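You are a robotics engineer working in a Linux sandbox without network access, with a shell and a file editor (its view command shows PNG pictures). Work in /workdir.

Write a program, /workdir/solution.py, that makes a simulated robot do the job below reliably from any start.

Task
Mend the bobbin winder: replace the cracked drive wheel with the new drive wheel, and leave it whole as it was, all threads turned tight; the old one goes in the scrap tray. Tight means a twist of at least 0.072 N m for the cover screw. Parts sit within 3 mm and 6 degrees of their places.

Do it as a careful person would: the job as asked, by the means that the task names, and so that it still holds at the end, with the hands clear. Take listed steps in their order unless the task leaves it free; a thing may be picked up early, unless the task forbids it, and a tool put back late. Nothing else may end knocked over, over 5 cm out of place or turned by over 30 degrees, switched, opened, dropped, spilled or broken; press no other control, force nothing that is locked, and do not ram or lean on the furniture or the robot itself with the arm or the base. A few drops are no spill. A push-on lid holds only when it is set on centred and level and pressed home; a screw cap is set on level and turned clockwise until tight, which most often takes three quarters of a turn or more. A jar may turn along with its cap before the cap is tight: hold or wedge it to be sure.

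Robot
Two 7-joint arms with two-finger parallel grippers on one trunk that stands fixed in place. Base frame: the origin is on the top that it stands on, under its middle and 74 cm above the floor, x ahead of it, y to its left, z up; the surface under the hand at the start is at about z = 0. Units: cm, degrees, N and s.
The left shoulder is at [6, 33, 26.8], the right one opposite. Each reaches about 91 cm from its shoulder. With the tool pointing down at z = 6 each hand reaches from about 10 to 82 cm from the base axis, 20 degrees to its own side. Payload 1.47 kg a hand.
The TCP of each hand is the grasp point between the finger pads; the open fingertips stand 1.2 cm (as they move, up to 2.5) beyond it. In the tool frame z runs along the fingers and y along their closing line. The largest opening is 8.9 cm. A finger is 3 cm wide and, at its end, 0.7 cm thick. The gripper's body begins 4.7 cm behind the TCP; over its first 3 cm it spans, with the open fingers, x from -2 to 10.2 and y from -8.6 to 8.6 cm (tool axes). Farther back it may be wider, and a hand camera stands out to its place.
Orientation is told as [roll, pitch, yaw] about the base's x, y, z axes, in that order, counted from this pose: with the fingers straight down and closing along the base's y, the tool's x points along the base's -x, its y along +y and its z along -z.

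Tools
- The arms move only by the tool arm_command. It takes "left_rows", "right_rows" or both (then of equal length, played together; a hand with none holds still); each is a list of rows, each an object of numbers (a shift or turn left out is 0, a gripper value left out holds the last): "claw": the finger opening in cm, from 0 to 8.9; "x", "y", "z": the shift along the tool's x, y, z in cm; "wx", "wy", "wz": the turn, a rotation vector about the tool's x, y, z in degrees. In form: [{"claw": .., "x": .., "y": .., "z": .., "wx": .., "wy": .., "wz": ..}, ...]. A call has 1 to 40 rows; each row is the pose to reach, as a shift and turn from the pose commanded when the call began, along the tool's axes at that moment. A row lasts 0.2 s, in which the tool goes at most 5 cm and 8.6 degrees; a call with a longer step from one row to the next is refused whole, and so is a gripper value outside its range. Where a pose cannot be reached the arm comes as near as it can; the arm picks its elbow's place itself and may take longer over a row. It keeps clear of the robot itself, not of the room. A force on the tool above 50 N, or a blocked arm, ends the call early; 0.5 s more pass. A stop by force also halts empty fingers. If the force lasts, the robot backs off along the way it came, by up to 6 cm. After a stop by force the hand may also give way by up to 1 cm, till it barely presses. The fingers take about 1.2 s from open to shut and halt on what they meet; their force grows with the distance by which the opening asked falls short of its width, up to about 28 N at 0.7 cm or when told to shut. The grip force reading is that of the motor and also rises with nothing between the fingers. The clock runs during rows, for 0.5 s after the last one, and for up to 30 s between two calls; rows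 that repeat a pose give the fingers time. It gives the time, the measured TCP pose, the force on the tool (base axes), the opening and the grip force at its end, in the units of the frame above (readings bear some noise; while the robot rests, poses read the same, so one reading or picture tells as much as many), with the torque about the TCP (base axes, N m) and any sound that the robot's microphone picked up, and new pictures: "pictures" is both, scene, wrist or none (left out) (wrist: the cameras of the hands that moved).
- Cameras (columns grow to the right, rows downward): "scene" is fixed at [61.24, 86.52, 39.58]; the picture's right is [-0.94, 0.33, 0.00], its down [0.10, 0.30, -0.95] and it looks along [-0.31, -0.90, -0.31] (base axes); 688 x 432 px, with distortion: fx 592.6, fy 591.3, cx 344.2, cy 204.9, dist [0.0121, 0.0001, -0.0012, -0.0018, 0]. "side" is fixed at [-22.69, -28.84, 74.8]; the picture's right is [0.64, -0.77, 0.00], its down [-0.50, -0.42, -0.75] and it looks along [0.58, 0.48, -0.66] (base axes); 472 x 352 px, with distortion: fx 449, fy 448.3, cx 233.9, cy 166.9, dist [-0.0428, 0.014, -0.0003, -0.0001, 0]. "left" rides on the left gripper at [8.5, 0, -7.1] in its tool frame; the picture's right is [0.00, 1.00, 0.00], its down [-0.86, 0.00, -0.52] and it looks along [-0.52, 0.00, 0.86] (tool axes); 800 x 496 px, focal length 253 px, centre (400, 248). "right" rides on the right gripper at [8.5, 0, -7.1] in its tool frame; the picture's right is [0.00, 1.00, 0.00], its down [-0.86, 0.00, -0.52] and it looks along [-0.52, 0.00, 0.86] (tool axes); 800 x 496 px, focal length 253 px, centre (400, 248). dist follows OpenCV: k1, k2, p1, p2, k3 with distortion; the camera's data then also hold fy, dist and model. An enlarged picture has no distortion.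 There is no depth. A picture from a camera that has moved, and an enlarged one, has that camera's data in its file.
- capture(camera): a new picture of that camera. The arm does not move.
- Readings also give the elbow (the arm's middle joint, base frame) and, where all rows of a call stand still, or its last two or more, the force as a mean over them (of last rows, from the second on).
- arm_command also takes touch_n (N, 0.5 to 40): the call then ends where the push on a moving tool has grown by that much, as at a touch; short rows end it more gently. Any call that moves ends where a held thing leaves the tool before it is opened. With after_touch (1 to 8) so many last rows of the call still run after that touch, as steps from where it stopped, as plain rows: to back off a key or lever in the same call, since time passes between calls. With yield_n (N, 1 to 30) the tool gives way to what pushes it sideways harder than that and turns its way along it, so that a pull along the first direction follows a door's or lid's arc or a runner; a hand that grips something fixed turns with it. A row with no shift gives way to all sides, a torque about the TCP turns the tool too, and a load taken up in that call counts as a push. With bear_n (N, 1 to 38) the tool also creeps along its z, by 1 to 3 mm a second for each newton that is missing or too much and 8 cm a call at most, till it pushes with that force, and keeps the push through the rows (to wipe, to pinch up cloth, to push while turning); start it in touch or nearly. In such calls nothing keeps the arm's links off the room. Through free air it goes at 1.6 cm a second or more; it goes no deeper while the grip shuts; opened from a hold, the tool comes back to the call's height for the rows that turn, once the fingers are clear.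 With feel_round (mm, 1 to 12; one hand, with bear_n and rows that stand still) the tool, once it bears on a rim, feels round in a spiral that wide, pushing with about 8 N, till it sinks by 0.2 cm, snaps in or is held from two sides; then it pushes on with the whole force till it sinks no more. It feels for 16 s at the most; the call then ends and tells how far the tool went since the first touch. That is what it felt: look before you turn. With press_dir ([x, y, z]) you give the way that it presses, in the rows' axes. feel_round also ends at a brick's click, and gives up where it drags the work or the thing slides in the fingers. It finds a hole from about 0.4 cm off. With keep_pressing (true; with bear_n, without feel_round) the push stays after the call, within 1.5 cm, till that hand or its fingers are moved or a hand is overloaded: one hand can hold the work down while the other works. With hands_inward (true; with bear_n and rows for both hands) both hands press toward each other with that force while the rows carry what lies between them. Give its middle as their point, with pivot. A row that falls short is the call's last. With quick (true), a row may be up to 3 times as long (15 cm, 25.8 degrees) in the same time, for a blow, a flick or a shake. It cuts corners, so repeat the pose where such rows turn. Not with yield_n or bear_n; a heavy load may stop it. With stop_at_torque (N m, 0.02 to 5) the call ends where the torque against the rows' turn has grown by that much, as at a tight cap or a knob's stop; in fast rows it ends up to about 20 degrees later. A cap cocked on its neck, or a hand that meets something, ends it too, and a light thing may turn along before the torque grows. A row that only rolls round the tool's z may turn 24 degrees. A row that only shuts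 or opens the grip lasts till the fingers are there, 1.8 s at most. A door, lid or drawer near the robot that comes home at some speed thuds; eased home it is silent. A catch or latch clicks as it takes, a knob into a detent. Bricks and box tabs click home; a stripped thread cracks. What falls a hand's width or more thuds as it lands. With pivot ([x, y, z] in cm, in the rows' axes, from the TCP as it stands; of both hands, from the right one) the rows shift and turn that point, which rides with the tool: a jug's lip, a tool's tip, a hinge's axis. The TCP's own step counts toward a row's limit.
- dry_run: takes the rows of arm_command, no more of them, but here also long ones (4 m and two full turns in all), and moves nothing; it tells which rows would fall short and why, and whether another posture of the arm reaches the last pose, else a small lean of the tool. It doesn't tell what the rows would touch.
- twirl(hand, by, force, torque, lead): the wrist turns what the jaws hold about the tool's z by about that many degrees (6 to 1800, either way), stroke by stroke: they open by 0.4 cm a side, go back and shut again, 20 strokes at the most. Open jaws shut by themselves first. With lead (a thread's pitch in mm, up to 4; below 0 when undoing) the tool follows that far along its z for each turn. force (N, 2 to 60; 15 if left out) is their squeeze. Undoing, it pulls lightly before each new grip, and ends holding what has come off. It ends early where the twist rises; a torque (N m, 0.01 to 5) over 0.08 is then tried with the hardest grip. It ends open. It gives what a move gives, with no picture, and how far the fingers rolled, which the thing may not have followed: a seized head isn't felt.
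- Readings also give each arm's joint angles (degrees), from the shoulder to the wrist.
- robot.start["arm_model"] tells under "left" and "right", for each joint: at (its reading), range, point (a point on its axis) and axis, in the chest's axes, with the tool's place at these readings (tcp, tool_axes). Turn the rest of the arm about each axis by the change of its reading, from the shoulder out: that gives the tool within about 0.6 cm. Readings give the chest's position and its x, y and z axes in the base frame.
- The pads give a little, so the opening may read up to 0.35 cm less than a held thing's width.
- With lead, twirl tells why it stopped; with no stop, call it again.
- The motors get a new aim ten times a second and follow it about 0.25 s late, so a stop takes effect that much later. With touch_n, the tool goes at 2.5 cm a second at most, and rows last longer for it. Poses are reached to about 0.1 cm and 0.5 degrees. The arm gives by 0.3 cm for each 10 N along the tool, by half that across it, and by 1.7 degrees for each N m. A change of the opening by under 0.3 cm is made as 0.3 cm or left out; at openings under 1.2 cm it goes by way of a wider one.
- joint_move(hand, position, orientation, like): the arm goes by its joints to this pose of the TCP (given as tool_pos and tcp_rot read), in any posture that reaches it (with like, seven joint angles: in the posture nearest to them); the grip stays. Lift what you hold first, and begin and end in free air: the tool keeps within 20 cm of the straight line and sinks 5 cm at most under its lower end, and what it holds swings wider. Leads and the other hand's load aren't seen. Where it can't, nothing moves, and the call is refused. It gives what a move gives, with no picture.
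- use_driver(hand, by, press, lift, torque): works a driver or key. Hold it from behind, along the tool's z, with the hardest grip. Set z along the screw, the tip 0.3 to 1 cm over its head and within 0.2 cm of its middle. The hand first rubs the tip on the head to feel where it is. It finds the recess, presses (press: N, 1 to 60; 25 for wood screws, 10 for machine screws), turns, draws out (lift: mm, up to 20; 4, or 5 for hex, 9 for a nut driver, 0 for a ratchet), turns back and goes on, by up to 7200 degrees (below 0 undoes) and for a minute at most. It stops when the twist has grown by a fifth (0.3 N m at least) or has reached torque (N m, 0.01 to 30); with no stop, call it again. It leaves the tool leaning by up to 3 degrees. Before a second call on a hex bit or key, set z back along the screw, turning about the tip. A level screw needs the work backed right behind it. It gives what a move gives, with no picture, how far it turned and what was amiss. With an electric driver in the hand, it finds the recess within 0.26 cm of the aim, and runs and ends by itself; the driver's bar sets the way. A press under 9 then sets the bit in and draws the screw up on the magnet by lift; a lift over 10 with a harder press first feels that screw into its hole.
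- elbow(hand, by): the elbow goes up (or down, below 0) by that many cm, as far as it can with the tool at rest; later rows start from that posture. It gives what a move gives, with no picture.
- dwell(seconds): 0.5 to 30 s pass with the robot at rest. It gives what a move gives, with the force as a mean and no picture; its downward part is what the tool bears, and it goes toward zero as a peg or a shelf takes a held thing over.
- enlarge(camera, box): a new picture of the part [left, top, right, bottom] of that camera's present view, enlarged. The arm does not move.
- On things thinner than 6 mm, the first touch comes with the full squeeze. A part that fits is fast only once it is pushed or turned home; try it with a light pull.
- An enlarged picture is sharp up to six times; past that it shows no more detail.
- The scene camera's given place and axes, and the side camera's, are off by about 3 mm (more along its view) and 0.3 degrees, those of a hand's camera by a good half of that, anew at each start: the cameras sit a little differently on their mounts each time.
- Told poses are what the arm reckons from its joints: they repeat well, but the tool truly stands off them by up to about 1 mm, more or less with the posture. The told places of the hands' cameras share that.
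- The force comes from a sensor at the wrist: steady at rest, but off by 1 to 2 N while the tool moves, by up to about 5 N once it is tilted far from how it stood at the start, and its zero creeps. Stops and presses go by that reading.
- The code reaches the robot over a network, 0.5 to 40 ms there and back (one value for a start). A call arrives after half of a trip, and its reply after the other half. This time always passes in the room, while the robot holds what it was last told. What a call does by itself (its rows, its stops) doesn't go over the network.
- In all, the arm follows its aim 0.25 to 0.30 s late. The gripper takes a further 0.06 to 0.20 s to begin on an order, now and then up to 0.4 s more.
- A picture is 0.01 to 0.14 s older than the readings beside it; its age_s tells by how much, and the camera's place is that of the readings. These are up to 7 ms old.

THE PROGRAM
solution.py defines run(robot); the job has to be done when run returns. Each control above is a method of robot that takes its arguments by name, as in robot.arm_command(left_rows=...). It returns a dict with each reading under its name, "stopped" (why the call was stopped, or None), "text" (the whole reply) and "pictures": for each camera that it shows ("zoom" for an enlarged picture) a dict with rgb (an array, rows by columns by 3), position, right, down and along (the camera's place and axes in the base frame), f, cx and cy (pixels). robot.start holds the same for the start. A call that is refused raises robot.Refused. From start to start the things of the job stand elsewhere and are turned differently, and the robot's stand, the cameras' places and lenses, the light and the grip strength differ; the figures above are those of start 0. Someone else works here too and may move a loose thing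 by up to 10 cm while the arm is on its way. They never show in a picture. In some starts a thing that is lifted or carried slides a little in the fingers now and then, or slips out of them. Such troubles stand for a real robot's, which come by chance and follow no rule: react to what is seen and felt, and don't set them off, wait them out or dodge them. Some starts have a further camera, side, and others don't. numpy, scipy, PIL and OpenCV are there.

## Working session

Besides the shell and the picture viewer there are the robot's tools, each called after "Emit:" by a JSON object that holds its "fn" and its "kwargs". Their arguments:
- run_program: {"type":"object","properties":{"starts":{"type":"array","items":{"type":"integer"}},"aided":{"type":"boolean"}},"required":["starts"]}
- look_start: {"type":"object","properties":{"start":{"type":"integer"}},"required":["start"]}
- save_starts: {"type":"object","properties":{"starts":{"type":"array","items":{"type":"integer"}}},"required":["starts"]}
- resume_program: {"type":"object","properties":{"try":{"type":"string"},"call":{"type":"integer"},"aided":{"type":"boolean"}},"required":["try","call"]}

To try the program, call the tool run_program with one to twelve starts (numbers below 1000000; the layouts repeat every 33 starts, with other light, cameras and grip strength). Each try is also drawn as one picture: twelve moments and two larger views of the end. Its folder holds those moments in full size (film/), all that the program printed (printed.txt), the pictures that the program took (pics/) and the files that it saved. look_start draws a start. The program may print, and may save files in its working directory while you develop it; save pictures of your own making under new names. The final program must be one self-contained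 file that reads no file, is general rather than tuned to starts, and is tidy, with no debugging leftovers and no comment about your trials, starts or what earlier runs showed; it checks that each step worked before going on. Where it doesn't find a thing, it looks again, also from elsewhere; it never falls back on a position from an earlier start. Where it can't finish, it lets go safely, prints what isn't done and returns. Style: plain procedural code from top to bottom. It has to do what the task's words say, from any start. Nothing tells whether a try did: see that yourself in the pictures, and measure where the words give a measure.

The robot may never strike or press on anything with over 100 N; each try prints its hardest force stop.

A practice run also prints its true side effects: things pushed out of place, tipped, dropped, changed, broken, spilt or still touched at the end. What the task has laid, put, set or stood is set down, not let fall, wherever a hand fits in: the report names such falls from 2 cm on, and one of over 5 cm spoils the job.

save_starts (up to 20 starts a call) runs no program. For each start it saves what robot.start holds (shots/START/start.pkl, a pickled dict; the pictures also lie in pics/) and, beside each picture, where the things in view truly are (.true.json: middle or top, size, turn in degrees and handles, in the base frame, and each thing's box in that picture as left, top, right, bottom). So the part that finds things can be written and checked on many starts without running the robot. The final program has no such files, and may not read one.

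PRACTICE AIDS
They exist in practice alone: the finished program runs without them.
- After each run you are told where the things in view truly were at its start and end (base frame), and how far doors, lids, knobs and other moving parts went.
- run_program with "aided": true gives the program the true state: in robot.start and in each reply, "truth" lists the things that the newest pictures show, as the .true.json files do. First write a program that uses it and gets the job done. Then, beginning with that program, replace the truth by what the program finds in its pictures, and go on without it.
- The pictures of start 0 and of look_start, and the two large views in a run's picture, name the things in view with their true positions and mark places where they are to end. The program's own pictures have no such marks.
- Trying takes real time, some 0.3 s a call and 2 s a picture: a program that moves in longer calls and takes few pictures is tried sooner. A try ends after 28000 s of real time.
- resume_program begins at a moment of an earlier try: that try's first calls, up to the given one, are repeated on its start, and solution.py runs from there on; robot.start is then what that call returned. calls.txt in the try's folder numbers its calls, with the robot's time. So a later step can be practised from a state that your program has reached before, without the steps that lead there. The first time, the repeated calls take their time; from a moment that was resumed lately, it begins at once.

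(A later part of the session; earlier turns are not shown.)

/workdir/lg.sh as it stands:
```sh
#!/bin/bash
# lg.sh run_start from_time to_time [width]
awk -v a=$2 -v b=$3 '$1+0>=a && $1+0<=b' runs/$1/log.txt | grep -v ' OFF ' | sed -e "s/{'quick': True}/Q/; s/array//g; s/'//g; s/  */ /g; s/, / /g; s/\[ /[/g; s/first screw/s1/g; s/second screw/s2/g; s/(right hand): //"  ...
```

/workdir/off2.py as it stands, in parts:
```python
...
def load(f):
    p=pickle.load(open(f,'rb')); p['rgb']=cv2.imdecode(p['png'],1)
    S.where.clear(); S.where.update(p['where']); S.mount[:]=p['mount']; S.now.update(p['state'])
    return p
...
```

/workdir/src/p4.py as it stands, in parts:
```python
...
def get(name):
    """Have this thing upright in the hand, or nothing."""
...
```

```bash
cd /workdir && sed -n 431,850p src/p4.py
```

```text
        wanted = 0 if 45 < abs(slant()) < 135 else 90
    leans = sorted({min(wanted, most) for most in (90, 78, 70, 64, 56)}, reverse=True)
    spots = [at for at in free_spots(max(2.2, 0.55 * size_of(name).max())) if span(at, pose_of(name)[0]) >= away]
    options = [(at, yaw, lean) for lean in leans for at in spots for yaw, _ in stances(at)[:6]]
    option = choose(options, put_pose, GRIP[name][2], name, 5.0)
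    set_down(name, put_pose(*option), 'table', 0.0)


def scrap(name):
    """Lay the held thing in the middle of the scrap tray."""
    def goal(yaw, lean):
        return put_pose(at_height(pose_of('tray')[0], TRAY_FLOOR), yaw, lean)
    option = approach('tray', goal, lambda: stances(pose_of('tray')[0], (0, -12, 12, -22, 22)), GRIP[name][2], 14.0)
    set_down(name, goal(*option), 'tray', TRAY_FLOOR)


def feel_in(goal, slack):
    """Lower the held thing to within the slack of its goal; where it catches, feel round for the way on."""
    for _ in range(3):
        move((at_height(aim['right'][0], goal[0][2] - 0.3), goal[1]), shift=0.2, touch_n=4)
        if tool_pose()[0][2] > goal[0][2] + slack:
            play('right', [aim['right']] * 4, bear_n=9, feel_round=3, press_dir=(-goal[1][2]).tolist())
        if tool_pose()[0][2] < goal[0][2] + slack:
            return


def insert(name, support, place):
    """Stand the held screw in a hole, so that its top comes to this place on the support."""
    def top():
        return compose(pose_of(support), (np.array(place), LEVEL))

    def goal(yaw, _):
        return carry_pose(top()[0], yaw)

    def options():
        return stances(top()[0], (0,), yaws_on(support, *range(0, 180, 15)))
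    target = 'winder' if support == 'cover' else support
    option = approach(target, goal, options, GRIP[name][2], 7.0, max(0, -0.08 * slant()))
    travel([drawn_back(raised(goal(*option), 1.2), 2.0)])
    check_hold()
    move(raised(goal(*option), 1.3))
    feel_in(goal(*option), 0.25)
    if pose_of(name)[0][2] > top()[0][2] + 0.3:
        raise Mishap(f'the {name} does not go into its hole')
    let_go(name, target, top())


def stow(name):
    """Stand the held screw in a spare hole."""
    taken = [where[other] for other in SCREWS]
    for support, place in HOLDERS:
        if not any(other == support and span(at, place) < 1 for other, at, _ in taken):
            try:
                return insert(name, support, place)
            except Cramped:
                continue
    raise Mishap(f'the hand cannot get at a spare hole for the {name}')


def put_in(name):
    """Stand the held screw on its thread, through the cover."""
    insert(name, 'cover', (SCREWS[name] * np.sign(where['cover'][2][0, 0]), 0, HEAD_FREE - SEAT['cover']))
    unwound[name] = THREAD


def line_up_cover():
    """Turn the held cover on its seat until its holes are over the posts."""
    slacks = {'winder': (0.2, 0.2, 0.1, 0.5, 0.5, 1), 'body': FIXED, 'cover': (0.1, 0.05, 0.03, 0.3, 0.7, 0.5)}
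    for count in range(8):
        share, changes = best_fit(close_up(['cover']), slacks, 0.4 * np.array(NUDGES), 0.9)
        winder_yaw, cover_yaw = (heading(pose_of(name, changes)[1][:, 0]) for name in ('winder', 'cover'))
        swing = wrap(2 * (winder_yaw - cover_yaw)) / 2
        if share > FAIR_MATCH and abs(swing) < 0.4 + 0.1 * count:
            return
        move((aim['right'][0], spin(np.clip(swing, -2, 2)) @ aim['right'][1]))
    raise Mishap('the cover does not line up with the posts')


def seat(name):
    """Put the held part onto the spindle, or the screwdriver into its stand."""
    support, top = ('stand', STAND_TOP) if name == 'driver' else ('winder', SPINDLE_TIP)

    def options():
        yaws = yaws_on(support, *((0, -25, 25) if name == 'new wheel' else range(0, 180, 20)))
        if name in ('cover', 'driver') and slant() > -45:     # the same way round as before, if that can be done
            yaws = yaws_on(support, twisted[name])[:1 if now['mishaps'] < 3 else 2]
        return stances(pose_of(support)[0], (0,), yaws)

    def goal(yaw, _):
        return carry_pose(at_height(pose_of(support)[0], SEAT[name]), square_to(support, yaw) if name == 'cover' else yaw)
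    entry = top - SEAT[name]
    back = {'cover': 9, 'new wheel': 2.5}.get(name, -0.1 * slant())
    option = approach(support, goal, options, GRIP[name][2], entry + 4, back)
    travel([raised(goal(*option), entry + 2.5)])
    check_hold()
    move(raised(goal(*option), entry + 1))
    slack = {'collar': 1.0, 'driver': 1.0, 'cover': 0.25}.get(name, 0.35)
    make_reachable(raised(goal(*option), -0.5))
    feel_in(goal(*option), slack)
    at = pose_of(name)[0]
    if at[2] - SEAT[name] > slack:
        raise Mishap(f'the {name} does not go down to its seat')
    if name == 'cover':
        line_up_cover()
    let_go(name, support, (at_height(pose_of(support)[0], at[2] if name == 'collar' else SEAT[name]),
                           pose_of(support)[1]))
    del twisted[name]


# ---------------------------------------------------------------- the collar

def way_to_hold(angle, yaw):
    """Poses of the leaning left hand, from beside the winder till its shut fingers are on the cover."""
    at, axes = pose_of('winder')
    tool = attitude(yaw, -45)
    hold = at + axes @ spin(angle) @ [4.3, 0, 8.4] - tool @ [1.5, 0, fingertip(0)]
    return [(hold + spin(yaw) @ [-back, 0, up], tool) for back, up in ((8, 5), (4, 3.5), (0, 1.5), (0, 0))]


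def pull_plans():
    """Ways for the left hand to hold the winder down that leave the right hand room to pull.

    Each is the left hand's way, the right hand's stance, and where the right hand waits meanwhile.
    """
    at, axes = pose_of('winder')
    holds = [(angle, veer, heading(axes[:, 0]) + angle + veer + 180)
             for angle in (28, -28, 152, -152) for veer in (0, -20, 20, -40, 40, -55, 55)]

    def effort(hold):
        _, veer, yaw = hold
        return abs(abs(roll_at('left', at, yaw)) - 135) + 0.5 * abs(roll_at('right', at, yaw + 180)) + 1.2 * abs(veer)
    for angle, _, yaw in sorted(holds, key=effort):
        way = way_to_hold(angle, yaw)
        left = all(has_room(pose, 0, 'winder') for pose in way) and route('left', way[0], way[1:])
        for stance in stances(at, (0,), yaw + np.arange(140, 221, 10)) if left else ():
            pose = grasp_pose('collar', *stance)
            left_tips = (carried(hand_points(0)[0], way[3:]) - pose[0]) @ pose[1]
            right = (box_distance(left_tips, ROUND, (1.5, 3.3)).min() > 0.45 and has_room(pose, 4.8, 'winder')
                     and route('right', raised(pose, 10), [pose]))
            if right and reachable(('left', left + way[1:]), ('right', right + [pose])):
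                yield way, stance, aim['right']
            elif right and reachable(('right', right), ('left', left + way[1:]), ('right', [pose])):
                yield way, stance, right[-1]


def pull_collar():
    """Pull the collar off the spindle while the left hand holds the winder down."""
    def goal(yaw, lean):
        return grasp_pose('collar', yaw, lean)
    if now['mishaps']:
        approach('winder', goal, lambda: grasp_options('collar'), GRIP['collar'][2], 8.0)
    azimuth = heading(pose_of('winder')[0] - BASE['right'])
    travel(lookout(azimuth - aside, 36, 0, 28) for aside in (60, 45, 30))
    way, stance, waiting = pick(pull_plans(), 'the left hand cannot get at the winder to hold it down')
    travel([waiting], claw=GRIP['collar'][2])
    travel(way[:1], 'left')
    try:
        if play('left', steps(aim['left'], way[1:3])):
            raise Mishap('the left hand was stopped on its way to the winder')
        if not press('left', 30) or np.linalg.norm(tool_pose('left')[0] - way[3][0]) > 0.8:
            raise Mishap('the left hand does not bear on the cover')
        grip('collar', goal(*approach('winder', goal, lambda: [stance], GRIP['collar'][2], 10.0)))
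        move(raised(aim['right'], 3.8), shift=0.25)
        if pose_of('collar')[0][2] < SPINDLE_TIP:
            raise Mishap('the collar does not come off')
        move(raised(aim['right'], 6))
    finally:
        move(raised(tool_pose('left'), 2.0), 'left')
        play('left', steps(aim['left'], way[1::-1]))
    travel([waiting])
    rest_left()


def press_collar():
    """Press the collar home with the fingertips."""
    def goal(yaw, lean):
        return at_height(pose_of('winder')[0], pose_of('collar')[0][2] + 0.89 + fingertip(1.2)), attitude(yaw, lean)
    option = approach('winder', goal, lambda: stances(pose_of('winder')[0]), 1.3, 6.0)
    move(raised(goal(*option), 0.8))
    press('right', 39)
    move(raised(goal(*option), 6.0), claw=4.8)
    where['collar'] = 'winder', SEAT['collar'] * UP, LEVEL
    if not measure('winder', collar=(0.01, 0.01, 0.4, 0, 0, 0)) or where['collar'][1][2] > SEAT['collar'] + 0.15:
        raise Mishap('the collar is not home')


# ---------------------------------------------------------------- the screws

def turning(goal, first, last, rise=0.0):
    """Poses that turn the hand about a screw from one yaw to another, and rise by so much on the way."""
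    shares = np.linspace(0, 1, int(abs(last - first) / 23) + 2)[1:]
    return [raised(goal(first + share * (last - first), 0), share * rise) for share in shares]


def roll(poses, claw=None):
    """Set the fingers, if an opening is given, and then turn the hand through these poses."""
    stopped = play('right', [aim['right']] * (claw is not None) + steps(aim['right'], poses, 6, 25), claw, quick=True)
    if stopped and SLIPPED not in stopped:
        raise Mishap('the hand was stopped while it turned a screw')


def go_over(name, goal):
    """Bring the hand over a screw, with its wrist free to turn either way. Returns its yaw."""
    def options():
        at = pose_of(name)[0]
        return sorted(stances(at), key=lambda stance: abs(roll_at('right', at, stance[0])))
    yaw, _ = approach('winder', goal, options, GRIP[in_hand() or name][2], 3.5)
    call('elbow', hand='right', by=30)
    return yaw


def feel_head():
    """Touch the screw under the hand with shut fingers, and draw back. Returns the fingertips' height on it."""
    set_claw(0)
    move(raised(aim['right'], -1.7), shift=0.1, touch_n=3)
    height = tool_pose()[0][2] - fingertip(0)
    move(raised(aim['right'], 3.0))
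    return height


def spin_screw(name, target):
    """Turn a screw with the fingertips, stroke after stroke, until it is unwound by the target angle."""
    width, _, opening = GRIP[name]
    way, shift = 1 if target > 0 else -1, np.zeros(3)

    def goal(yaw, _):
        return at_height(pose_of(name)[0], COVER_TOP + fingertip(opening)) + shift, attitude(yaw)
    yaw = middle = go_over(name, goal)
    move(raised(goal(yaw, 0), 1.3))
    move(raised(goal(yaw, 0), -0.4), shift=0.15, touch_n=3)
    shift[2] = aim['right'][0][2] - 0.02 - goal(yaw, 0)[0][2]
    if abs(shift[2]) > 0.25:
        raise Mishap(f'the fingers do not get down round the {name}')
    first, last = (yaw + side * next((by for by in (120, 90, 60, 30)
                                      if reachable(('right', turning(goal, yaw, yaw + side * (by + 10))))), 0)
                   for side in (-way, way))
    for _ in range(40):
        end = yaw + way * np.clip(way * (target - unwound[name]), 0, way * (last - yaw))
        for poses, claw in (([], 0), (turning(goal, yaw, end, PITCH * (end - yaw) / 360), None)):
            roll(poses, claw)
            held = abs(now['right_width'] - width) < 0.2
            shift[:2] += held * (tool_pose()[0] - goal(yaw, 0)[0])[:2]
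        end = (yaw + end) / 2 + wrap(yaw_of(tool_pose()[1]) - (yaw + end) / 2)
        unwound[name] += (end - yaw) * (1 if held else 0.5)
        if way * (target - unwound[name]) < 20:
            break
        roll([raised(pose, 0.2) for pose in turning(goal, end, first)] + [goal(first, 0)], opening)
        yaw = first
    roll([raised(pose, 0.2) for pose in turning(goal, end, middle)] + [raised(goal(middle, 0), 1.5)], opening)
    top = COVER_TOP + feel_head() - goal(yaw, 0)[0][2] + fingertip(opening)
    is_up = top > (HEAD_TIGHT + HEAD_FREE) / 2
    where[name] = 'winder', np.array([SCREWS[name], 0, HEAD_FREE if is_up else HEAD_TIGHT]), LEVEL
    if top < HEAD_TIGHT - 0.25:
        raise Mishap(f'the {name} is not in its hole')
    if is_up != (way > 0):
        unwound[name] = 0 if way > 0 else THREAD
        raise Mishap(f'the {name} does not turn with the fingers')


def drive(name, angle):
    """Turn a screw with the screwdriver by this angle at most, or in till it is tight. Returns the last twist."""
    def goal(yaw, _):
        return carry_pose(pose_of(name)[0], yaw)

    def twist():
        return now['right_wrist_torque'][2] - twist_at_rest

    def turn_by(by):
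        roll([raised(goal(heading(pose_of('driver')[1][:, 0]) + by, 0), -RECESS - PRESS)])
    yaw = go_over(name, goal)
    check_hold()
    travel([raised(goal(yaw - angle / 4, 0), 1.2)])
    twist_at_rest = now['right_wrist_torque'][2]
    move(raised(goal(yaw - angle / 4, 0), -RECESS - PRESS), shift=0.2, touch_n=4)
    if pose_of('driver')[0][2] > pose_of(name)[0][2] + 0.25:
        raise Mishap(f'the screwdriver does not get down to the {name}')
    turned = 0
    while turned < abs(angle) and twist() < TIGHT:
        by = 4 if twist() > 0.06 else 10
        turn_by(by * np.sign(angle))
        turned += by
    reached = twist()
    for _ in range(10):
        if abs(twist()) > 0.035:    # a twisted tip sticks in the screw
            turn_by(3 * np.sign(twist()))
    if move(raised(aim['right'], 0.5), shift=0.15) or move(raised(aim['right'], 3.5), shift=0.3, touch_n=6):
        raise Mishap(f'the screwdriver sticks in the {name}')
    return reached


def undo(name):
    """Turn a screw out of its thread, and leave it standing in the cover. A stiff one needs the screwdriver first."""
    if now['mishaps'] and not unwound[name]:
        get('driver')
        drive(name, 160)
        get(None)
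    spin_screw(name, THREAD + 120)


def run_in(name):
    spin_screw(name, -60)


def tighten(name):
    if drive(name, -160) < TIGHT:
        raise Mishap(f'the {name} is not tight yet')


# ---------------------------------------------------------------- the job

def get(name):
    """Have this thing upright in the hand, or nothing."""
    for _ in range(12):
        if in_hand() and (in_hand() != name or abs(slant()) > (30 if name in SCREWS else 8)):
            put_away()
        if in_hand() == name:
            return
        if name in SCREWS and where[name][0] == 'winder' and unwound[name] < THREAD:
            undo(name)
        elif name == 'collar' and where[name][0] == 'winder':
            pull_collar()
        else:
            take(name)
    raise Mishap(f'cannot get a good hold of the {name}')


def put_away():
    name = in_hand()
    if name not in (*SCREWS, 'driver') or not -110 < slant() < 30:
        park(name)
    elif name in SCREWS:
        stow(name)
    else:
        seat(name)


def recover():
    """After a mishap: get the right hand clear, and take a fresh hold of what it has."""
    name = in_hand()
    if not name:
        set_claw(min(8.8, now['right_width'] + 3))
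    move(raised(aim['right'], np.clip(25 - aim['right'][0][2], 0, 5)), touch_n=10)
    call('elbow', hand='right', by=30)
    if name not in (None, 'driver', *SCREWS):
        park(name)
    if 'body' in where and aim['left'][0][2] < 30:
        travel(lookout(azimuth, 36, 0, 28) for azimuth in (0, -20, 20, -40))
        rest_left()


def attempt(thing, action, part=None):
    """Take a thing and do something with it; after a mishap, try again."""
    for count in range(TRIES):
        now['mishaps'] = count
        try:
            get(thing)
            return action(*filter(None, [part or thing]))
        except Mishap as mishap:
            if count == TRIES - 1:
                raise
            print(f'Trying again: {mishap}.')
            try:
                recover()
            except Mishap as another:
                print(f'Also, {another}.')


def give_up():
    """Put down what the right hand holds, and take the hand clear."""
    for put in (seat if in_hand() == 'driver' else stow if in_hand() in SCREWS else park, park):
        try:
            if in_hand():
                put(in_hand())
        except Mishap as mishap:
            print(f'Also, {mishap}.')
    if in_hand():
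        move(raised(aim['right'], -pose_of(in_hand())[0][2]), shift=0.5, touch_n=4)
        attach(in_hand(), 'table')
    set_claw(min(8.8, now['right_width'] + 2))
    move(raised(aim['right'], 8.0), touch_n=10)


STEPS = [
    ('find the things', None, survey),
    ('measure the winder', None, calibrate),
    ('take the bobbin off', 'bobbin', park),
    ('pull the collar off', 'collar', park),
    ('take the first screw out', 'first screw', stow),
    ('take the second screw out', 'second screw', stow),
    ('take the cover off', 'cover', park),
    ('lay the cracked wheel in the scrap tray', 'old wheel', scrap),
    ('fit the new wheel', 'new wheel', seat),
    ('put the cover on', 'cover', seat),
    ('put the second screw in', 'second screw', put_in),
    ('put the first screw in', 'first screw', put_in),
    ('run the first screw in', None, run_in, 'first screw'),
    ('run the second screw in', None, run_in, 'second screw'),
    ('tighten the first screw', 'driver', tighten, 'first screw'),
    ('tighten the second screw', 'driver', tighten, 'second screw'),
    ('put the screwdriver back', 'driver', seat),
    ('put the collar on', 'collar', seat),
    ('press the collar home', None, press_collar),
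    ('put the bobbin on', 'bobbin', seat),
]


def run(robot):
    now.update(robot.start, robot=robot)
    for k, (_, *step) in enumerate(STEPS):
        try:
            attempt(*step)
        except Mishap as mishap:
            give_up()
            print(f'Stopped: {mishap}. Not done:', '; '.join(later[0] for later in STEPS[k:]) + '.')
            return
    move(raised(aim['right'], 8.0))
    print('The bobbin winder is mended.')
```

```bash
cd /workdir && cat dev.py && cat off2.py && cat pk.py && cat x8.py && cat ins.sh && cat ed.py
```

```text
# ================================================================ development layer
import pickle as _pk, time as _time, traceback as _tb
np.set_printoptions(precision=2, suppress=True, linewidth=220)
_log = open('log.txt', 'w'); _n = [0]; _calls = [0]
def L(*a):
    print('%6.1f #%d' % (now.get('time_s', 0), _calls[0]), *a, file=_log); _log.flush()
def _truth(names=None):
    return [(t['name'][-9:], t.get('centre'), t['yaw'], t.get('tilt')) for t in now.get('truth') or [] if 'centre' in t and (not names or any(n in t['name'] for n in names))]
_call = call
def call(control, **a):
    _call(control, **a); _calls[0] += 1
    if control == 'arm_command':
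        h = 'left' if 'left_rows' in a else 'right'
        extra = [l for l in now['text'].split('\n') if not l.startswith(('left', 'right', 'chest', 'time', 'stopped', 'taken'))]
        L('   ', h[0], len(a[h + '_rows']), {k: v for k, v in a.items() if 'rows' not in k and k != 'press_dir'} or '', now[h + '_tool_pos'], now[h + '_tcp_rot'], 'F', now[h + '_ft_force'], 'T', now[h + '_wrist_torque'][2], 'w', now[h + '_width'], 'el', round(now[h + '_elbow'][2]), 'J7', round(now[h + '_joint angles'][6]),
          ('held', pose_of(in_hand())[0]) if in_hand() else '', (now['stopped'] or '').replace('the force on the tool changed by as much as was asked; the commanded', 'TOUCH#').split('#')[0][:150], extra or '')
    elif control == 'elbow': L('    elbow', now[a['hand'] + '_elbow'])
_follow = follow_aim
def follow_aim(hand, poses, stopped, pressed):
    at, axes = tool_pose(hand); _follow(hand, poses, stopped, pressed)
    if not stopped and (np.linalg.norm(at - poses[-1][0]) > .15 and np.linalg.norm(force(hand)) < 2.5): L('        OFF', at - poses[-1][0], rotvec(poses[-1][1].T @ axes))
_reach = reachable
class _Robot:
    def __init__(s, r): s.r = r; s.last = ''
    def __getattr__(s, k): return getattr(s.r, k)
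    def dry_run(s, **a):
        try: out = s.r.dry_run(**a); s.last = out['text']; return out
        except s.r.Refused as e: s.last = 'REFUSED ' + str(e); raise
def reachable(*legs):
    ok = _reach(*legs); _calls[0] += 1
    if not ok:
        t = ' '.join(now['robot'].last.split()); t = t[t.find('('):][:90] if '(' in t else t[:150]
        L('      unreachable', [(h[0], len(p)) for h, p in legs], legs[0][1][-1][0], round(yaw_of(legs[0][1][-1][1])), t)
    return ok
def _store(p, tag):
    if 'id' not in p:
        _n[0] += 1; p['id'] = '%03d_%s' % (_n[0], tag.replace(' ', '_'))
        q = {k: v for k, v in p.items() if k not in ('tone', 'colours', 'rgb')}
        q.update(png=cv2.imencode('.png', p['rgb'])[1], where=dict(where), mount=mount.copy(), state={k: v for k, v in now.items() if k.startswith(('right', 'left'))}, truth=now.get('truth'))
        _pk.dump(q, open(p['id'] + '.pkl', 'wb'))
    return p['id']
_fit = fit
def fit(pictures, slacks, *a, **k):
    ids = [_store(p, list(slacks)[0]) for p in pictures]
    c, s = _fit(pictures, slacks, *a, **k)
    L('  fit', ids[-1], *(a or ''), {n: round(float(v), 2) for n, v in s.items()}, *[(n, v[:6 if np.abs(v[3:]).max() > .01 else 3]) for n, v in c.items() if np.abs(v).max() > .02])
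    _pk.dump((slacks, c), open(ids[-1] + '.fit%d' % (slacks[list(slacks)[0]][2] > .5), 'wb'))
    return c, s
_search = search
def search(pictures, name, *a, **k):
    ids = [_store(p, 'wide') for p in pictures]; s, pose = _search(pictures, name, *a, **k)
    L('  search', name, ids[-1], round(s, 2), pose[0], round(heading(pose[1][:, 0]))); return s, pose
_measure = measure
def measure(name, **k):
    ok = _measure(name, **k)
    L('  measured', name, ok, pose_of(name)[0], round(heading(pose_of(name)[1][:, 0]), 1), [round(float(where[s][1][2]), 2) for s in SCREWS], _truth(['cover', 'collar', 'bobbin', 'wheel'] if name == 'winder' else [name.split()[-1]])); return ok
_bs = best_shift
def best_shift(picture, name, *a, **k):
    _store(picture, name); return _bs(picture, name, *a, **k)
_fh = feel_head
def feel_head():
    h = _fh(); L('  HEAD', round(h, 2)); return h
_attempt = attempt
_marks = []
def attempt(*step):
    L('STEP', step[0], step[1].__name__, step[2:]); _marks.append(round(now['time_s']))
    if STOP_AT and len(_marks) > STOP_AT: raise Mishap('(dev stop)')
    _pk.dump(dict(where=dict(where), mount=mount.copy(), aim=dict(aim), step=len(_marks) - 1, twisted=dict(twisted), unwound=dict(unwound)), open('step%02d.state' % (len(_marks) - 1), 'wb'))
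    return _attempt(*step)
_recover = recover
def recover():
    L('MISHAP', _tb.format_exc().splitlines()[-1])
    now['robot'].capture(camera='scene'); _calls[0] += 1
    now['truth'] = now['robot'].capture(camera='right').get('truth'); _calls[0] += 1
    L('   truth', _truth()); print('  t', now['time_s'], 'step', len(_marks) - 1); _recover()
_run = run
def run(robot):
    t0 = _time.process_time()
    try: _run(_Robot(robot))
    except Exception: L(_tb.format_exc()); print(_tb.format_exc()[-200:])
    L('END', _marks); print('t', now['time_s'], 'cpu', round(_time.process_time() - t0))
STOP_AT = 0
def resume(folder, step):
    global STEPS
    import glob
    st = _pk.load(open('/workdir/runs/%s/step%02d.state' % (folder, step), 'rb'))
    where.update({k.replace('pins', 'body'): v for k, v in st['where'].items()}); mount[:] = st['mount']; aim.update(st['aim']); twisted.update(st.get('twisted', {})); unwound.update(st.get('unwound', {}))
    for f in sorted(glob.glob('/workdir/runs/%s/00[1-5]_wide.pkl' % folder)):
        p = _pk.load(open(f, 'rb')); p['rgb'] = cv2.imdecode(p['png'], 1); views.append(p)
    _marks.extend([0] * step); STEPS = STEPS[step:]
# ---- injected drops
DROPS = {}      # thing -> list of lift numbers at which the fingers are opened on the way
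SEED = 0
_lifts = {}; _armed = []
_grip = grip
def grip(name, pose):
    _grip(name, pose); _armed.clear()
    if abs(slant()) < 28 and now['mishaps'] == 0:
        _lifts[name] = _lifts.get(name, 0) + 1
        if _lifts[name] in DROPS.get(name, ()): _armed.append(name)
_play = play
def play(hand, poses, claw=None, **o):
    if _armed and hand == 'right' and o.get('quick') and len(poses) > 3 and in_hand() == _armed[0]:
        name = _armed.pop(); rng = np.random.default_rng(int(abs(now['robot'].start['right_tool_pos'][0]) * 100) + len(name) + SEED + _lifts[name])
        k = min(len(poses), int(rng.integers(2, 8))); part = poses[:k + 2]
        rows = as_rows(hand, part)
        for r in rows[k - 1:]: r['claw'] = min(8.8, now['right_width'] + 1.5)
        call('arm_command', right_rows=rows, quick=True); aim[hand] = tool_pose()
        L('DROP', name, k); _play(hand, [aim[hand]], 0)
    return _play(hand, poses, claw, **o)
_rec = recognise
def recognise(name, at):
    global L
    keep = L; L = lambda *a: None; t0 = _time.process_time()
    try: ok = _rec(name, at)
    finally: L = keep
    p, ax = pose_of(name); lo, hi = bounds(name, LEVEL)
    _pk.dump((name, at), open('%03d.rec' % _n[0], 'wb'))
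    L('  RECOG', _n[0], name, at, ok, *((p + ax @ (lo + hi) / 2, round(tilt_of(ax))) if ok else ''), [t[1::2] for t in _truth([name.split()[-1] if name in SCREWS else name.replace('new ', 'new drive ').replace('old ', 'cracked drive ')]) if t[0][-4:] == name[-4:]], 'cpu %.1f' % (_time.process_time() - t0)); return ok
_strays = strays
def strays(picture, name):
    t0 = _time.process_time(); r = _strays(picture, name); L('  STRAYS', _store(picture, 'wide'), name, len(r), *r[:4], 'cpu %.1f' % (_time.process_time() - t0)); return r
for _f in ('take', 'park', 'drag', 'insert', 'seat', 'hunt'):
    def _w(*a, _g=globals()[_f], _f=_f):
        L(' >', _f, *a, round(slant()) if in_hand() else ''); return _g(*a)
    globals()[_f] = _w
"""offline helpers for the dev layer's pkl files"""
import pickle, cv2, numpy as np, importlib.util, os, sys, glob
src=''.join(open(f'/workdir/src/p{i}.py').read() for i in (1,2,3,4))
import types; S=types.ModuleType('S'); exec(compile(src,'S','exec'),S.__dict__)
np.set_printoptions(precision=2, suppress=True, linewidth=200)
def load(f):
    p=pickle.load(open(f,'rb')); p['rgb']=cv2.imdecode(p['png'],1)
    S.where.clear(); S.where.update(p['where']); S.mount[:]=p['mount']; S.now.update(p['state'])
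    return p
def overlay(p,names,changes=(),scale=1):
    im=cv2.resize(p['rgb'][...,::-1].copy(),None,fx=scale,fy=scale,interpolation=cv2.INTER_CUBIC)
    cam=S.camera(p); names=[n for n in names if n in S.SHAPE]
    if names:
        pts,_,_=S.outlines(names,cam['eye'],changes)
        solids=[s for n in S.where if n in S.SHAPE for s in S.SHAPE[n](*S.pose_of(n,changes))]
        ok=S.visible(solids+p['fingers'],pts,cam)
        for x,y in S.project(cam,pts[ok]): cv2.circle(im,(int(round((x+.5)*scale-.5)),int(round((y+.5)*scale-.5))),1,(255,0,255),-1)
    return im
def truth(p,key): return [t for t in p.get('truth') or [] if key in t['name'] and 'centre' in t]
def sheet(ims,out,cols=2,w=640):
    ims=[cv2.resize(i,(w,int(i.shape[0]*w/i.shape[1])),interpolation=cv2.INTER_AREA) for i in ims]
    h=max(i.shape[0] for i in ims); ims=[cv2.copyMakeBorder(i,0,h-i.shape[0],0,0,0) for i in ims]
    while len(ims)%cols: ims.append(0*ims[0])
    cv2.imwrite(out,np.vstack([np.hstack(ims[i:i+cols]) for i in range(0,len(ims),cols)]))
import sys,pickle,cv2,numpy as np
ims=[]
for f in sys.argv[1:]:
    p=pickle.load(open('/workdir/runs/'+f+'.pkl','rb')); im=cv2.imdecode(p['png'],1)[...,::-1].copy()
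    cv2.putText(im,f,(5,20),0,.6,(0,0,255),2); ims.append(im)
    print(f,[(t['name'][-6:],t['centre'],t['yaw'],t['tilt']) for t in p.get('truth') or [] if t['name'] in('cover screw','wheel cover')])
if len(ims)>1 and len(ims)%2: ims.append(0*ims[0])
out=ims[0] if len(ims)==1 else np.vstack([np.hstack(ims[i:i+2]) for i in range(0,len(ims),2)])
cv2.imwrite('/tmp/v.png',out)
resume('058_start99', 10)
def T(name):
    call('capture', camera='right'); at=pose_of(name)[0]
    s=[x for x in _truth(['cover screw'])]
    return min(s,key=lambda x:span(x[1],at))[1::2] if s else None
def insert(name, support, place, entry):
    def goal(yaw, _):
        return carry_pose(compose(pose_of(support), (np.array(place), LEVEL))[0], yaw)
    option = approach(support, goal, lambda: stances(pose_of(support)[0]), GRIP[name][2], 6.0, -0.08 * slant())
    travel([raised(goal(*option), 2.0)])
    check_hold()
    at, axes = goal(*option); hs=[]
    for aside in sorted(grid(ROUND, 0.24, 0.12).reshape(-1, 3), key=lambda v:np.linalg.norm(v*(1,1.5,0)))[:9]:
        aside=axes@aside
        play('right', [(at_height(aim['right'][0], at[2] + entry+.4), axes)]*2+[(at + aside + (entry+.4) * UP, axes)])
        move((at + aside-.1*UP, axes), shift=0.1, touch_n=4)
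        hs.append((round(float(tool_pose()[0][2]-at[2]),2), round(float(np.hypot(*force()[:2])),1), round(float(force()[2]),1)))
        if tool_pose()[0][2] < at[2] + 0.36:
            a=T(name)
            attach(name, support, compose(pose_of(support), (np.array(place), LEVEL)))
            set_claw(2.0); move(raised(aim['right'],4))
            print(name[0], hs, a, T(name)); return
    raise Mishap(f'the {name} does not go into its hole {hs}')
def fetch(name):
    def goal(yaw, lean): return grasp_pose(name, yaw, lean)
    option = approach('winder', goal, lambda: grasp_options(name), 2.0, 6.5)
    grip(name, goal(*option))
    move(raised(aim['right'],2.5),shift=.3)
def run(robot):
    now.update(robot.start, robot=_Robot(robot)); now['mishaps']=0
    for k in range(8):
        name=list(SCREWS)[k%2]; now['mishaps']=k//2*2
        fetch(name)
        insert(name,'cover',(SCREWS[name]*np.sign(where['cover'][2][0,0]),0,HEAD_FREE-5.5),.75)
#!/bin/bash
# screw insertions: z of held top after each feel move
for r in "$@"; do ./fs.sh $r 0 9999 400 | awk -v r=$r '/ > insert/{on=1; printf "\n%s %s %s %s:", r,$1,$5,$6; next} / > |STEP/{on=0} on&&/\{t4\}|feel_round/{ match($0,/h\[[^]]*\]/); split(substr($0,RSTART+2,RLENGTH-3),a," "); match($0,/F \[[^]]*\]/); printf " %s%s %s", (/feel_round/?"R":""), a[3], substr($0,RSTART+2,RLENGTH-2)} on&&/MISHAP/{printf " MISHAP"; on=0}'; done; echo
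def sub(f,*pairs):
    s=open(f).read()
    for a,b in zip(pairs[::2],pairs[1::2]):
        assert s.count(a)==1,(f,s.count(a),a)
        s=s.replace(a,b)
    open(f,'w').write(s)
def func(f,name,new):
    import re
    s=open(f).read(); i=s.index('\ndef '+name+'(')+1
    m=re.search(r'\n\n\n(?=\S)|\n\n\n\Z',s[i:]); j=i+m.start() if m else len(s)
    open(f,'w').write(s[:i]+new.strip('\n')+s[j:] if new else s[:i]+s[j+3:])
```

```bash
cd /workdir && ls runs | tail -8 && cat fs.sh && grep -n "STEP" runs/073_start100/log.txt | cut -c1-100 | head -24 && ls runs/073_start100/*screw*.pkl | xargs -n1 basename | tr '\n' ' '
```

```text
069_start99
070_start99
071_start99
072_start99
073_start100
073_start105
073_start112
073_start120
#!/bin/bash
# compact view: fs.sh run t0 t1 [width]
./lg.sh $1 $2 $3 400 | grep -v " fit " | sed -E 's/\[?stops so far.*//; s/^ *([0-9]+)\.[0-9]/\1/; s/touch_n: /t/; s/stopped in row/row/; s/ T / T/; s/ w / w/; s/ el / e/; s/ J7 / J/; s/\(held \((.*)\)\)/h\1/' | cut -c1-${4:-170}
1:   0.0 #0 STEP None survey ()
16:  13.6 #11 STEP None calibrate ()
102:  23.4 #22 STEP bobbin park ()
117:  70.2 #41 STEP collar park ()
151: 117.6 #84 STEP first screw stow ()
220: 228.7 #154 STEP second screw stow ()
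295: 337.7 #220 STEP cover park ()
311: 360.2 #239 STEP old wheel scrap ()
328: 379.8 #261 STEP new wheel seat ()
353: 406.5 #286 STEP cover seat ()
400: 464.6 #338 STEP second screw put_in ()
436: 484.6 #362 STEP first screw put_in ()
477: 510.4 #387 STEP None run_in ('first screw',)
518: 596.5 #429 STEP None run_in ('second screw',)
559: 684.2 #471 STEP driver tighten ('first screw',)
593: 720.8 #507 STEP driver tighten ('second screw',)
610: 739.2 #525 STEP driver seat ()
621: 753.0 #538 STEP collar seat ()
643: 774.5 #563 STEP None press_collar ()
657: 787.7 #576 STEP bobbin seat ()
017_first_screw.pkl 018_first_screw.pkl 022_second_screw.pkl 023_second_screw.pkl 046_second_screw.pkl 047_second_screw.pkl 050_first_screw.pkl 051_first_screw.pkl 
```

```bash
cd /workdir && cat > tmp.py <<'E'
from off2 import *
for r in ('100','112','120','105'):
    print(r)
    last=None
    for f in sorted(glob.glob(f'runs/073_start{r}/[0-9]*.pkl')):
        p=pickle.load(open(f,'rb'))
        t=[(np.round(t['centre'],2).tolist(),t['yaw'],t['tilt']) for t in p.get('truth') or [] if t['name']=='cover screw']
        if t!=last and (any(x[2]>8 for x in t) or 'screw' in f): print(' ',os.path.basename(f)[:-4],t)
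        last=t
    if r=='112': break
E
python3 tmp.py | cut -c1-170 | head -70
```

```text
100
  017_first_screw [([27.2, -14.9, 8.0], -55.0, 0), ([51.2, -30.5, 7.3], 139.0, 0)]
  018_first_screw [([27.2, -14.9, 8.0], -55.0, 0), ([51.5, -30.9, 4.1], 139.0, 0)]
  022_second_screw [([49.6, -28.6, 7.2], 90.0, 0), ([51.5, -30.9, 4.1], 139.0, 0)]
  023_second_screw [([49.8, -29.0, 4.1], 90.0, 0), ([51.6, -30.9, 4.1], 137.0, 21)]
  045_winder [([27.9, -13.7, 15.2], 52.0, 3), ([51.6, -30.9, 4.1], 137.0, 21)]
  046_second_screw [([27.5, -14.4, 11.5], 52.0, 3), ([51.6, -30.9, 4.1], 137.0, 21)]
  047_second_screw [([27.2, -14.9, 8.5], 52.0, 0), ([51.6, -30.9, 4.1], 137.0, 21)]
  049_winder [([27.2, -14.9, 8.5], 52.0, 0), ([33.2, -22.1, 15.3], 45.0, 24)]
  050_first_screw [([27.2, -14.9, 8.5], 52.0, 0), ([32.5, -22.1, 11.6], 45.0, 24)]
  051_first_screw [([27.2, -14.9, 8.5], 52.0, 0), ([32.0, -22.3, 8.5], 54.0, 25)]
112
  016_first_screw [([21.2, -8.5, 8.0], -83.0, 0), ([24.8, -36.5, 7.2], 89.0, 0)]
  017_first_screw [([21.2, -8.5, 8.0], -83.0, 0), ([24.9, -37.1, 4.1], 89.0, 0)]
  021_second_screw [([24.9, -34.3, 7.2], 11.0, 0), ([24.9, -37.1, 4.1], 89.0, 0)]
  022_second_screw [([24.6, -34.7, 4.1], 11.0, 0), ([24.9, -37.3, 4.1], 87.0, 27)]
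  040_winder [([21.8, -7.2, 15.3], 29.0, 2), ([24.9, -37.3, 4.1], 87.0, 27)]
  041_second_screw [([21.5, -8.2, 11.6], 28.0, 2), ([24.9, -37.3, 4.1], 87.0, 27)]
  042_second_screw [([21.2, -8.5, 8.5], 27.0, 0), ([24.9, -37.3, 4.1], 87.0, 27)]
  044_winder [([21.2, -8.5, 8.5], 27.0, 0), ([23.5, -16.3, 15.2], 65.0, 18)]
  045_first_screw [([21.2, -8.5, 8.5], 27.0, 0), ([22.6, -17.0, 11.6], 65.0, 18)]
  046_first_screw [([21.2, -8.5, 8.5], 21.0, 0), ([22.5, -16.9, 8.7], 109.0, 68)]
  048_winder [([21.2, -8.5, 8.5], 21.0, 0), ([23.3, -15.8, 15.5], 121.0, 68)]
  049_first_screw [([21.2, -8.5, 8.5], 21.0, 0), ([22.5, -16.7, 11.8], 121.0, 68)]
  050_winder [([21.2, -8.5, 8.5], 21.0, 0), ([22.9, -15.5, 15.5], 136.0, 68)]
  051_first_screw [([21.2, -8.5, 8.5], 21.0, 0), ([22.4, -16.6, 11.8], 136.0, 68)]
  052_first_screw [([21.2, -8.5, 8.5], 21.0, 0), ([22.3, -16.9, 8.7], 135.0, 70)]
  054_winder [([21.2, -8.5, 8.5], 21.0, 0), ([22.9, -15.5, 15.5], 161.0, 68)]
  055_first_screw [([21.2, -8.5, 8.5], 21.0, 0), ([22.4, -16.5, 11.9], 161.0, 69)]
  056_first_screw [([21.2, -8.5, 8.5], 21.0, 0), ([22.2, -16.9, 8.7], 160.0, 69)]
  058_winder [([21.2, -8.5, 8.5], 21.0, 0), ([21.8, -15.3, 15.5], -179.0, 68)]
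  059_first_screw [([21.2, -8.5, 8.5], 21.0, 0), ([22.0, -16.4, 11.9], -179.0, 68)]
  060_winder [([21.2, -8.5, 8.5], 21.0, 0), ([24.0, -16.6, 15.5], 106.0, 68)]
  061_first_screw [([21.2, -8.5, 8.5], 21.0, 0), ([22.9, -17.0, 11.9], 106.0, 68)]
  062_stand [([21.2, -8.5, 8.5], 21.0, 0), ([25.0, -35.1, 11.1], 166.0, 68)]
  063_first_screw [([21.2, -8.5, 8.5], 21.0, 0), ([24.9, -36.2, 7.5], 167.0, 68)]
```

```bash
cd /workdir && python3 pk.py 073_start100/018_first_screw 073_start100/022_second_screw 073_start100/023_second_screw 073_start100/050_first_screw >/dev/null && ./fs.sh 073_start100 312 338 200
```

```text
313 #193 r 8 Q [27.2 -14.99 12.33] [0.0 0.0 -140.0] F [0.5 0.1 0.1] T0.0 w1.96 e54 J-8 
314 #194 r 1 [27.2 -15.0 12.3] [0.0 -0.1 -140.0] F [0.4 -0.1 0.1] T0.0 w0.0 e54 J-8 
316 #195 r 17 {t3} [27.25 -14.96 11.69] [0.0 -0.1 -140.0] F [0.3 -0.2 0.8] T0.0 w0.0 e55 J-8 row 9 TOUCH 
317 #196 r 1 [27.14 -15.05 14.68] [0.0 0.0 -139.9] F [0.4 0.0 0.0] T0.0 w0.0 e54 J-8 
317 #196 HEAD 9.26
317 #196 > take s2 
319 #199 r 1 Q [28.6 -13.95 17.51] [0.1 -13.0 -144.8] F [0.3 -0.1 0.4] T-0.02 w1.99 e56 J-2 
319 #200 measured winder True [29.74 -18.52 0.04] -53.2 [4.9 9.25] [(in winder [31.4 -21.0 5.5] -55.0 0) (ive wheel [36.6 -41.3 1.1] -156.0 0) (eel cover [29.8 -18.6 7.0] -53.0 0) (bobbin [41.7 -10.6 
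320 #202 r 1 Q [27.97 -14.38 14.77] [0.1 -13.0 -144.7] F [0.4 -0.3 0.6] T-0.03 w1.99 e56 J-2 
321 #204 r 1 [27.46 -14.65 12.35] [0.1 -13.0 -144.7] F [0.3 -0.4 0.5] T-0.03 w1.99 e56 J-1 
322 #205 r 3 {t5} [27.33 -14.9 11.21] [0.1 -13.0 -144.7] F [0.5 -0.2 0.6] T-0.02 w1.99 e56 J-1 
323 #206 r 1 [27.34 -14.8 11.19] [0.1 -13.0 -144.8] F [0.2 -0.2 0.7] T-0.02 w0.91 e56 J-1 
326 #207 r 12 {t12} [27.3 -14.84 15.8] [0.1 -13.0 -144.8] F [0.3 -0.3 0.4] T-0.03 w0.91 e56 J-2 h[27.08 -15.01 13.89] 
328 #208 r 6 [28.75 -13.87 23.62] [0.0 -13.0 -144.8] F [0.4 -0.2 0.2] T-0.02 w0.91 e56 J-2 h[28.52 -14.04 21.71] 
328 #208 > insert s2 stand (-6 0 4.9) 13
330 #211 r 6 Q [49.69 -27.18 13.58] [0.0 -13.0 -92.4] F [0.1 0.2 0.4] T-0.02 w0.91 e56 J-64 h[49.68 -27.46 11.67] 
330 #212 measured stand True [53.75 -33.4 0.02] -47.3 [4.9 1.92] []
331 #214 r 1 Q [49.6 -28.33 9.91] [0.0 -13.0 -91.9] F [0.4 0.3 0.4] T-0.01 w0.91 e55 J-64 h[49.6  -28.61 8. ] 
333 #216 r 1 [49.68 -28.69 8.18] [0.2 -13.9 -92.0] F [0.5 0.0 0.4] T-0.03 w0.91 e55 J-62 h[49.68 -28.95 6.28] 
335 #217 r 9 {t4} [49.73 -28.71 6.83] [0.1 -13.9 -91.9] F [0.4 0.1 1.2] T-0.02 w0.91 e54 J-61 h[49.72 -28.97 4.93] row 9 TOUCH 
336 #218 r 1 [49.73 -28.71 6.82] [0.2 -13.9 -92.0] F [0.5 0.2 0.7] T-0.02 w1.99 e54 J-61 
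337 #219 r 2 [49.64 -27.44 11.96] [0.2 -13.9 -91.9] F [0.4 -0.3 0.2] T-0.03 w1.99 e55 J-63 
337 #220 STEP cover park ()
337 #220 > take cover 
```

View /tmp/v.png

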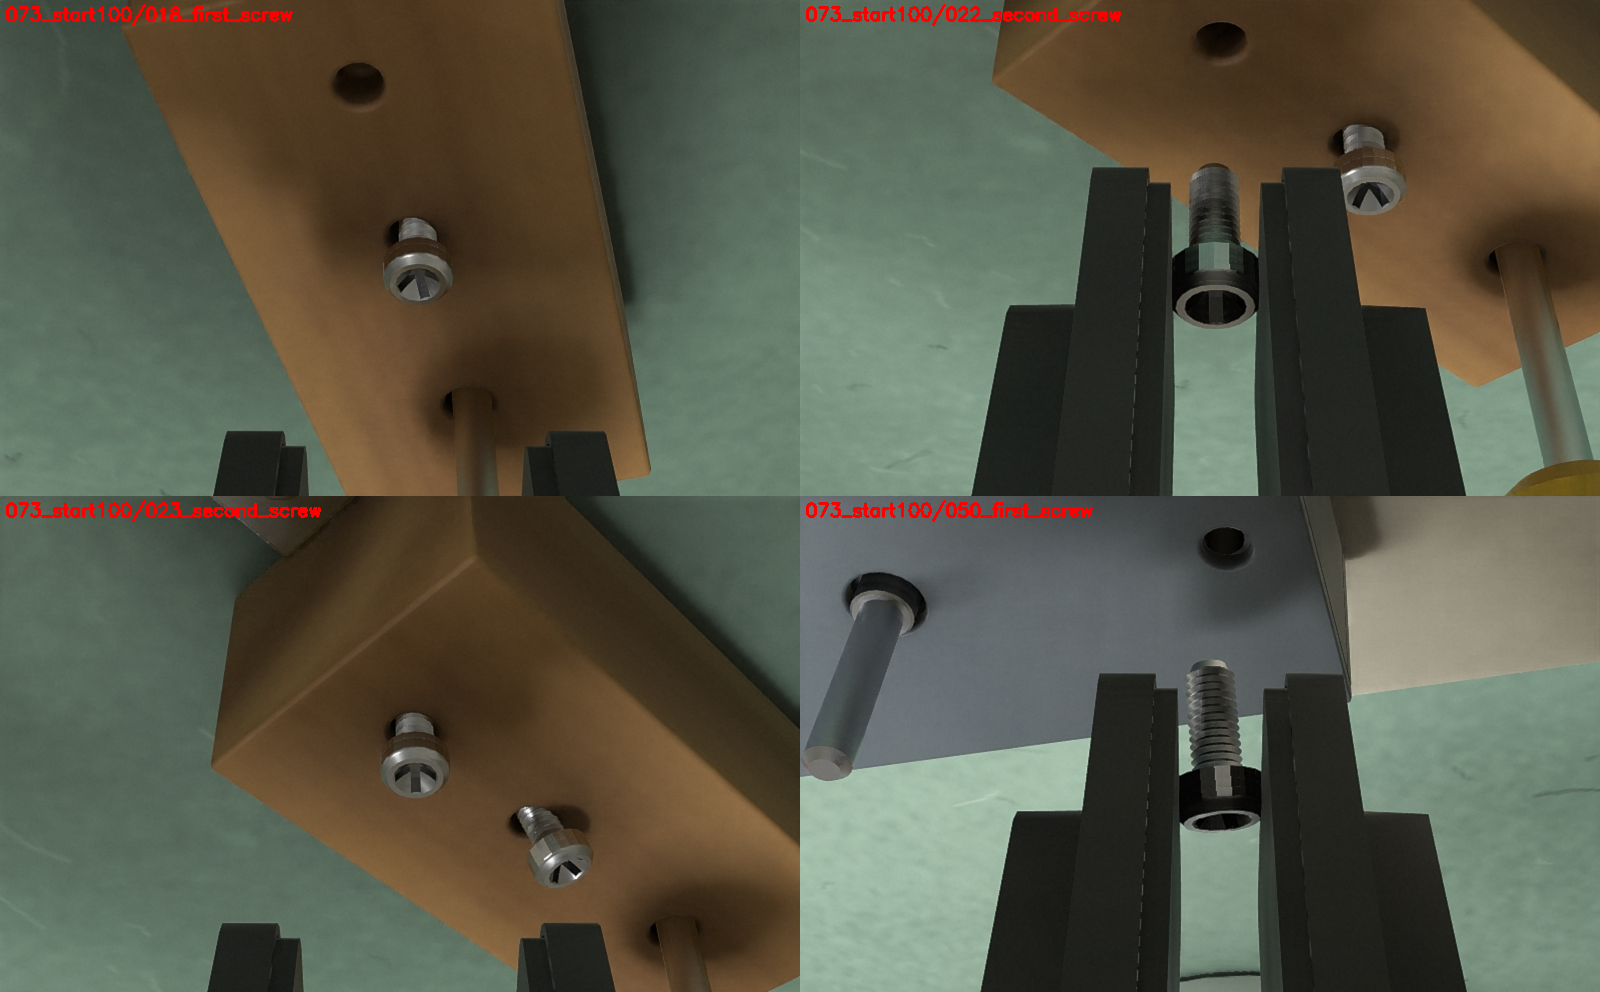

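```bash
cd /workdir && ls shots | head -50 | tr '\n' ' ' && python3 - <<'E'
import json,glob
f=sorted(glob.glob('shots/0/pics/*.true.json'))
print(f)
for t in json.load(open(f[2])) if isinstance(json.load(open(f[2])),list) else json.load(open(f[2])).get('things'): print({k:v for k,v in t.items() if k!='box'})
E
cat survey.txt | head -5 | cut -c1-250
```

```text
0 1 10 11 12 13 14 15 16 18 2 20 21 22 23 24 25 26 27 28 29 3 30 31 32 4 5 50 6 7 8 9 ['shots/0/pics/000_left.true.json', 'shots/0/pics/000_right.true.json', 'shots/0/pics/000_scene.true.json', 'shots/0/pics/000_side.true.json']
{'name': 'bobbin winder', 'centre': [18.6, 1.2, 5.5], 'size': [20.0, 12.0, 11.0], 'yaw': -88.0, 'tilt': 0, 'foot_top_z': [0.0, 11.0]}
{'name': 'new drive wheel', 'centre': [41.3, 9.1, 1.1], 'size': [4.4, 4.4, 2.1], 'yaw': -4.0, 'tilt': 0, 'foot_top_z': [0.0, 2.1]}
{'name': 'wheel cover', 'centre': [18.5, 4.2, 6.9], 'size': [10.8, 5.8, 2.9], 'yaw': -88.0, 'tilt': 0, 'foot_top_z': [5.5, 8.4]}
{'name': 'bobbin', 'centre': [18.5, 4.2, 10.0], 'size': [2.6, 2.4, 1.1], 'yaw': -88.0, 'tilt': 0, 'foot_top_z': [9.4, 10.5]}
{'name': 'cover screw', 'centre': [18.4, 8.6, 8.0], 'size': [0.9, 0.9, 1.6], 'yaw': -88.0, 'tilt': 0, 'foot_top_z': [7.2, 8.8]}
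{'name': 'bobbin collar', 'centre': [18.5, 4.2, 9.0], 'size': [3.0, 2.9, 0.9], 'yaw': -88.0, 'tilt': 0, 'foot_top_z': [8.5, 9.4]}
{'name': 'scrap', 'top': [35.8, 27.7, 0.4], 'size': [10.4, 8.4], 'yaw': -109.0}
{'name': 'leaflet', 'centre': [56.7, 11.9, 13.3], 'size': [42.0, 19.3, 26.5], 'yaw': -93.0, 'tilt': 0, 'foot_top_z': [0.0, 26.5]}
{'name': 'scrap tray', 'centre': [35.8, 27.7, 1.1], 'size': [11.0, 9.0, 2.2], 'yaw': -109.0, 'tilt': 0, 'foot_top_z': [0.0, 2.2]}
{'name': 'cross screwdriver', 'centre': [34.1, -24.1, 7.8], 'size': [2.6, 2.6, 14.6], 'yaw': -90.0, 'tilt': 1, 'foot_top_z': [0.5, 15.1]}
== 0 ['scene', 'right', 'left', 'side'] [49.01, 40.58, 30.06] [46.29, -1.16, 34.13] [0.0, 0.0, 26.8] [61.24 86.52 39.58]
     bobbin winder [18.6, 1.2, 5.5] [20.0, 12.0, 11.0] -88.0
     new drive wheel [41.3, 9.1, 1.1] [4.4, 4.4, 2.1] -4.0
     wheel cover [18.5, 4.2, 6.9] [10.8, 5.8, 2.9] -88.0
     bobbin [18.5, 4.2, 10.0] [2.6, 2.4, 1.1] -88.0
```

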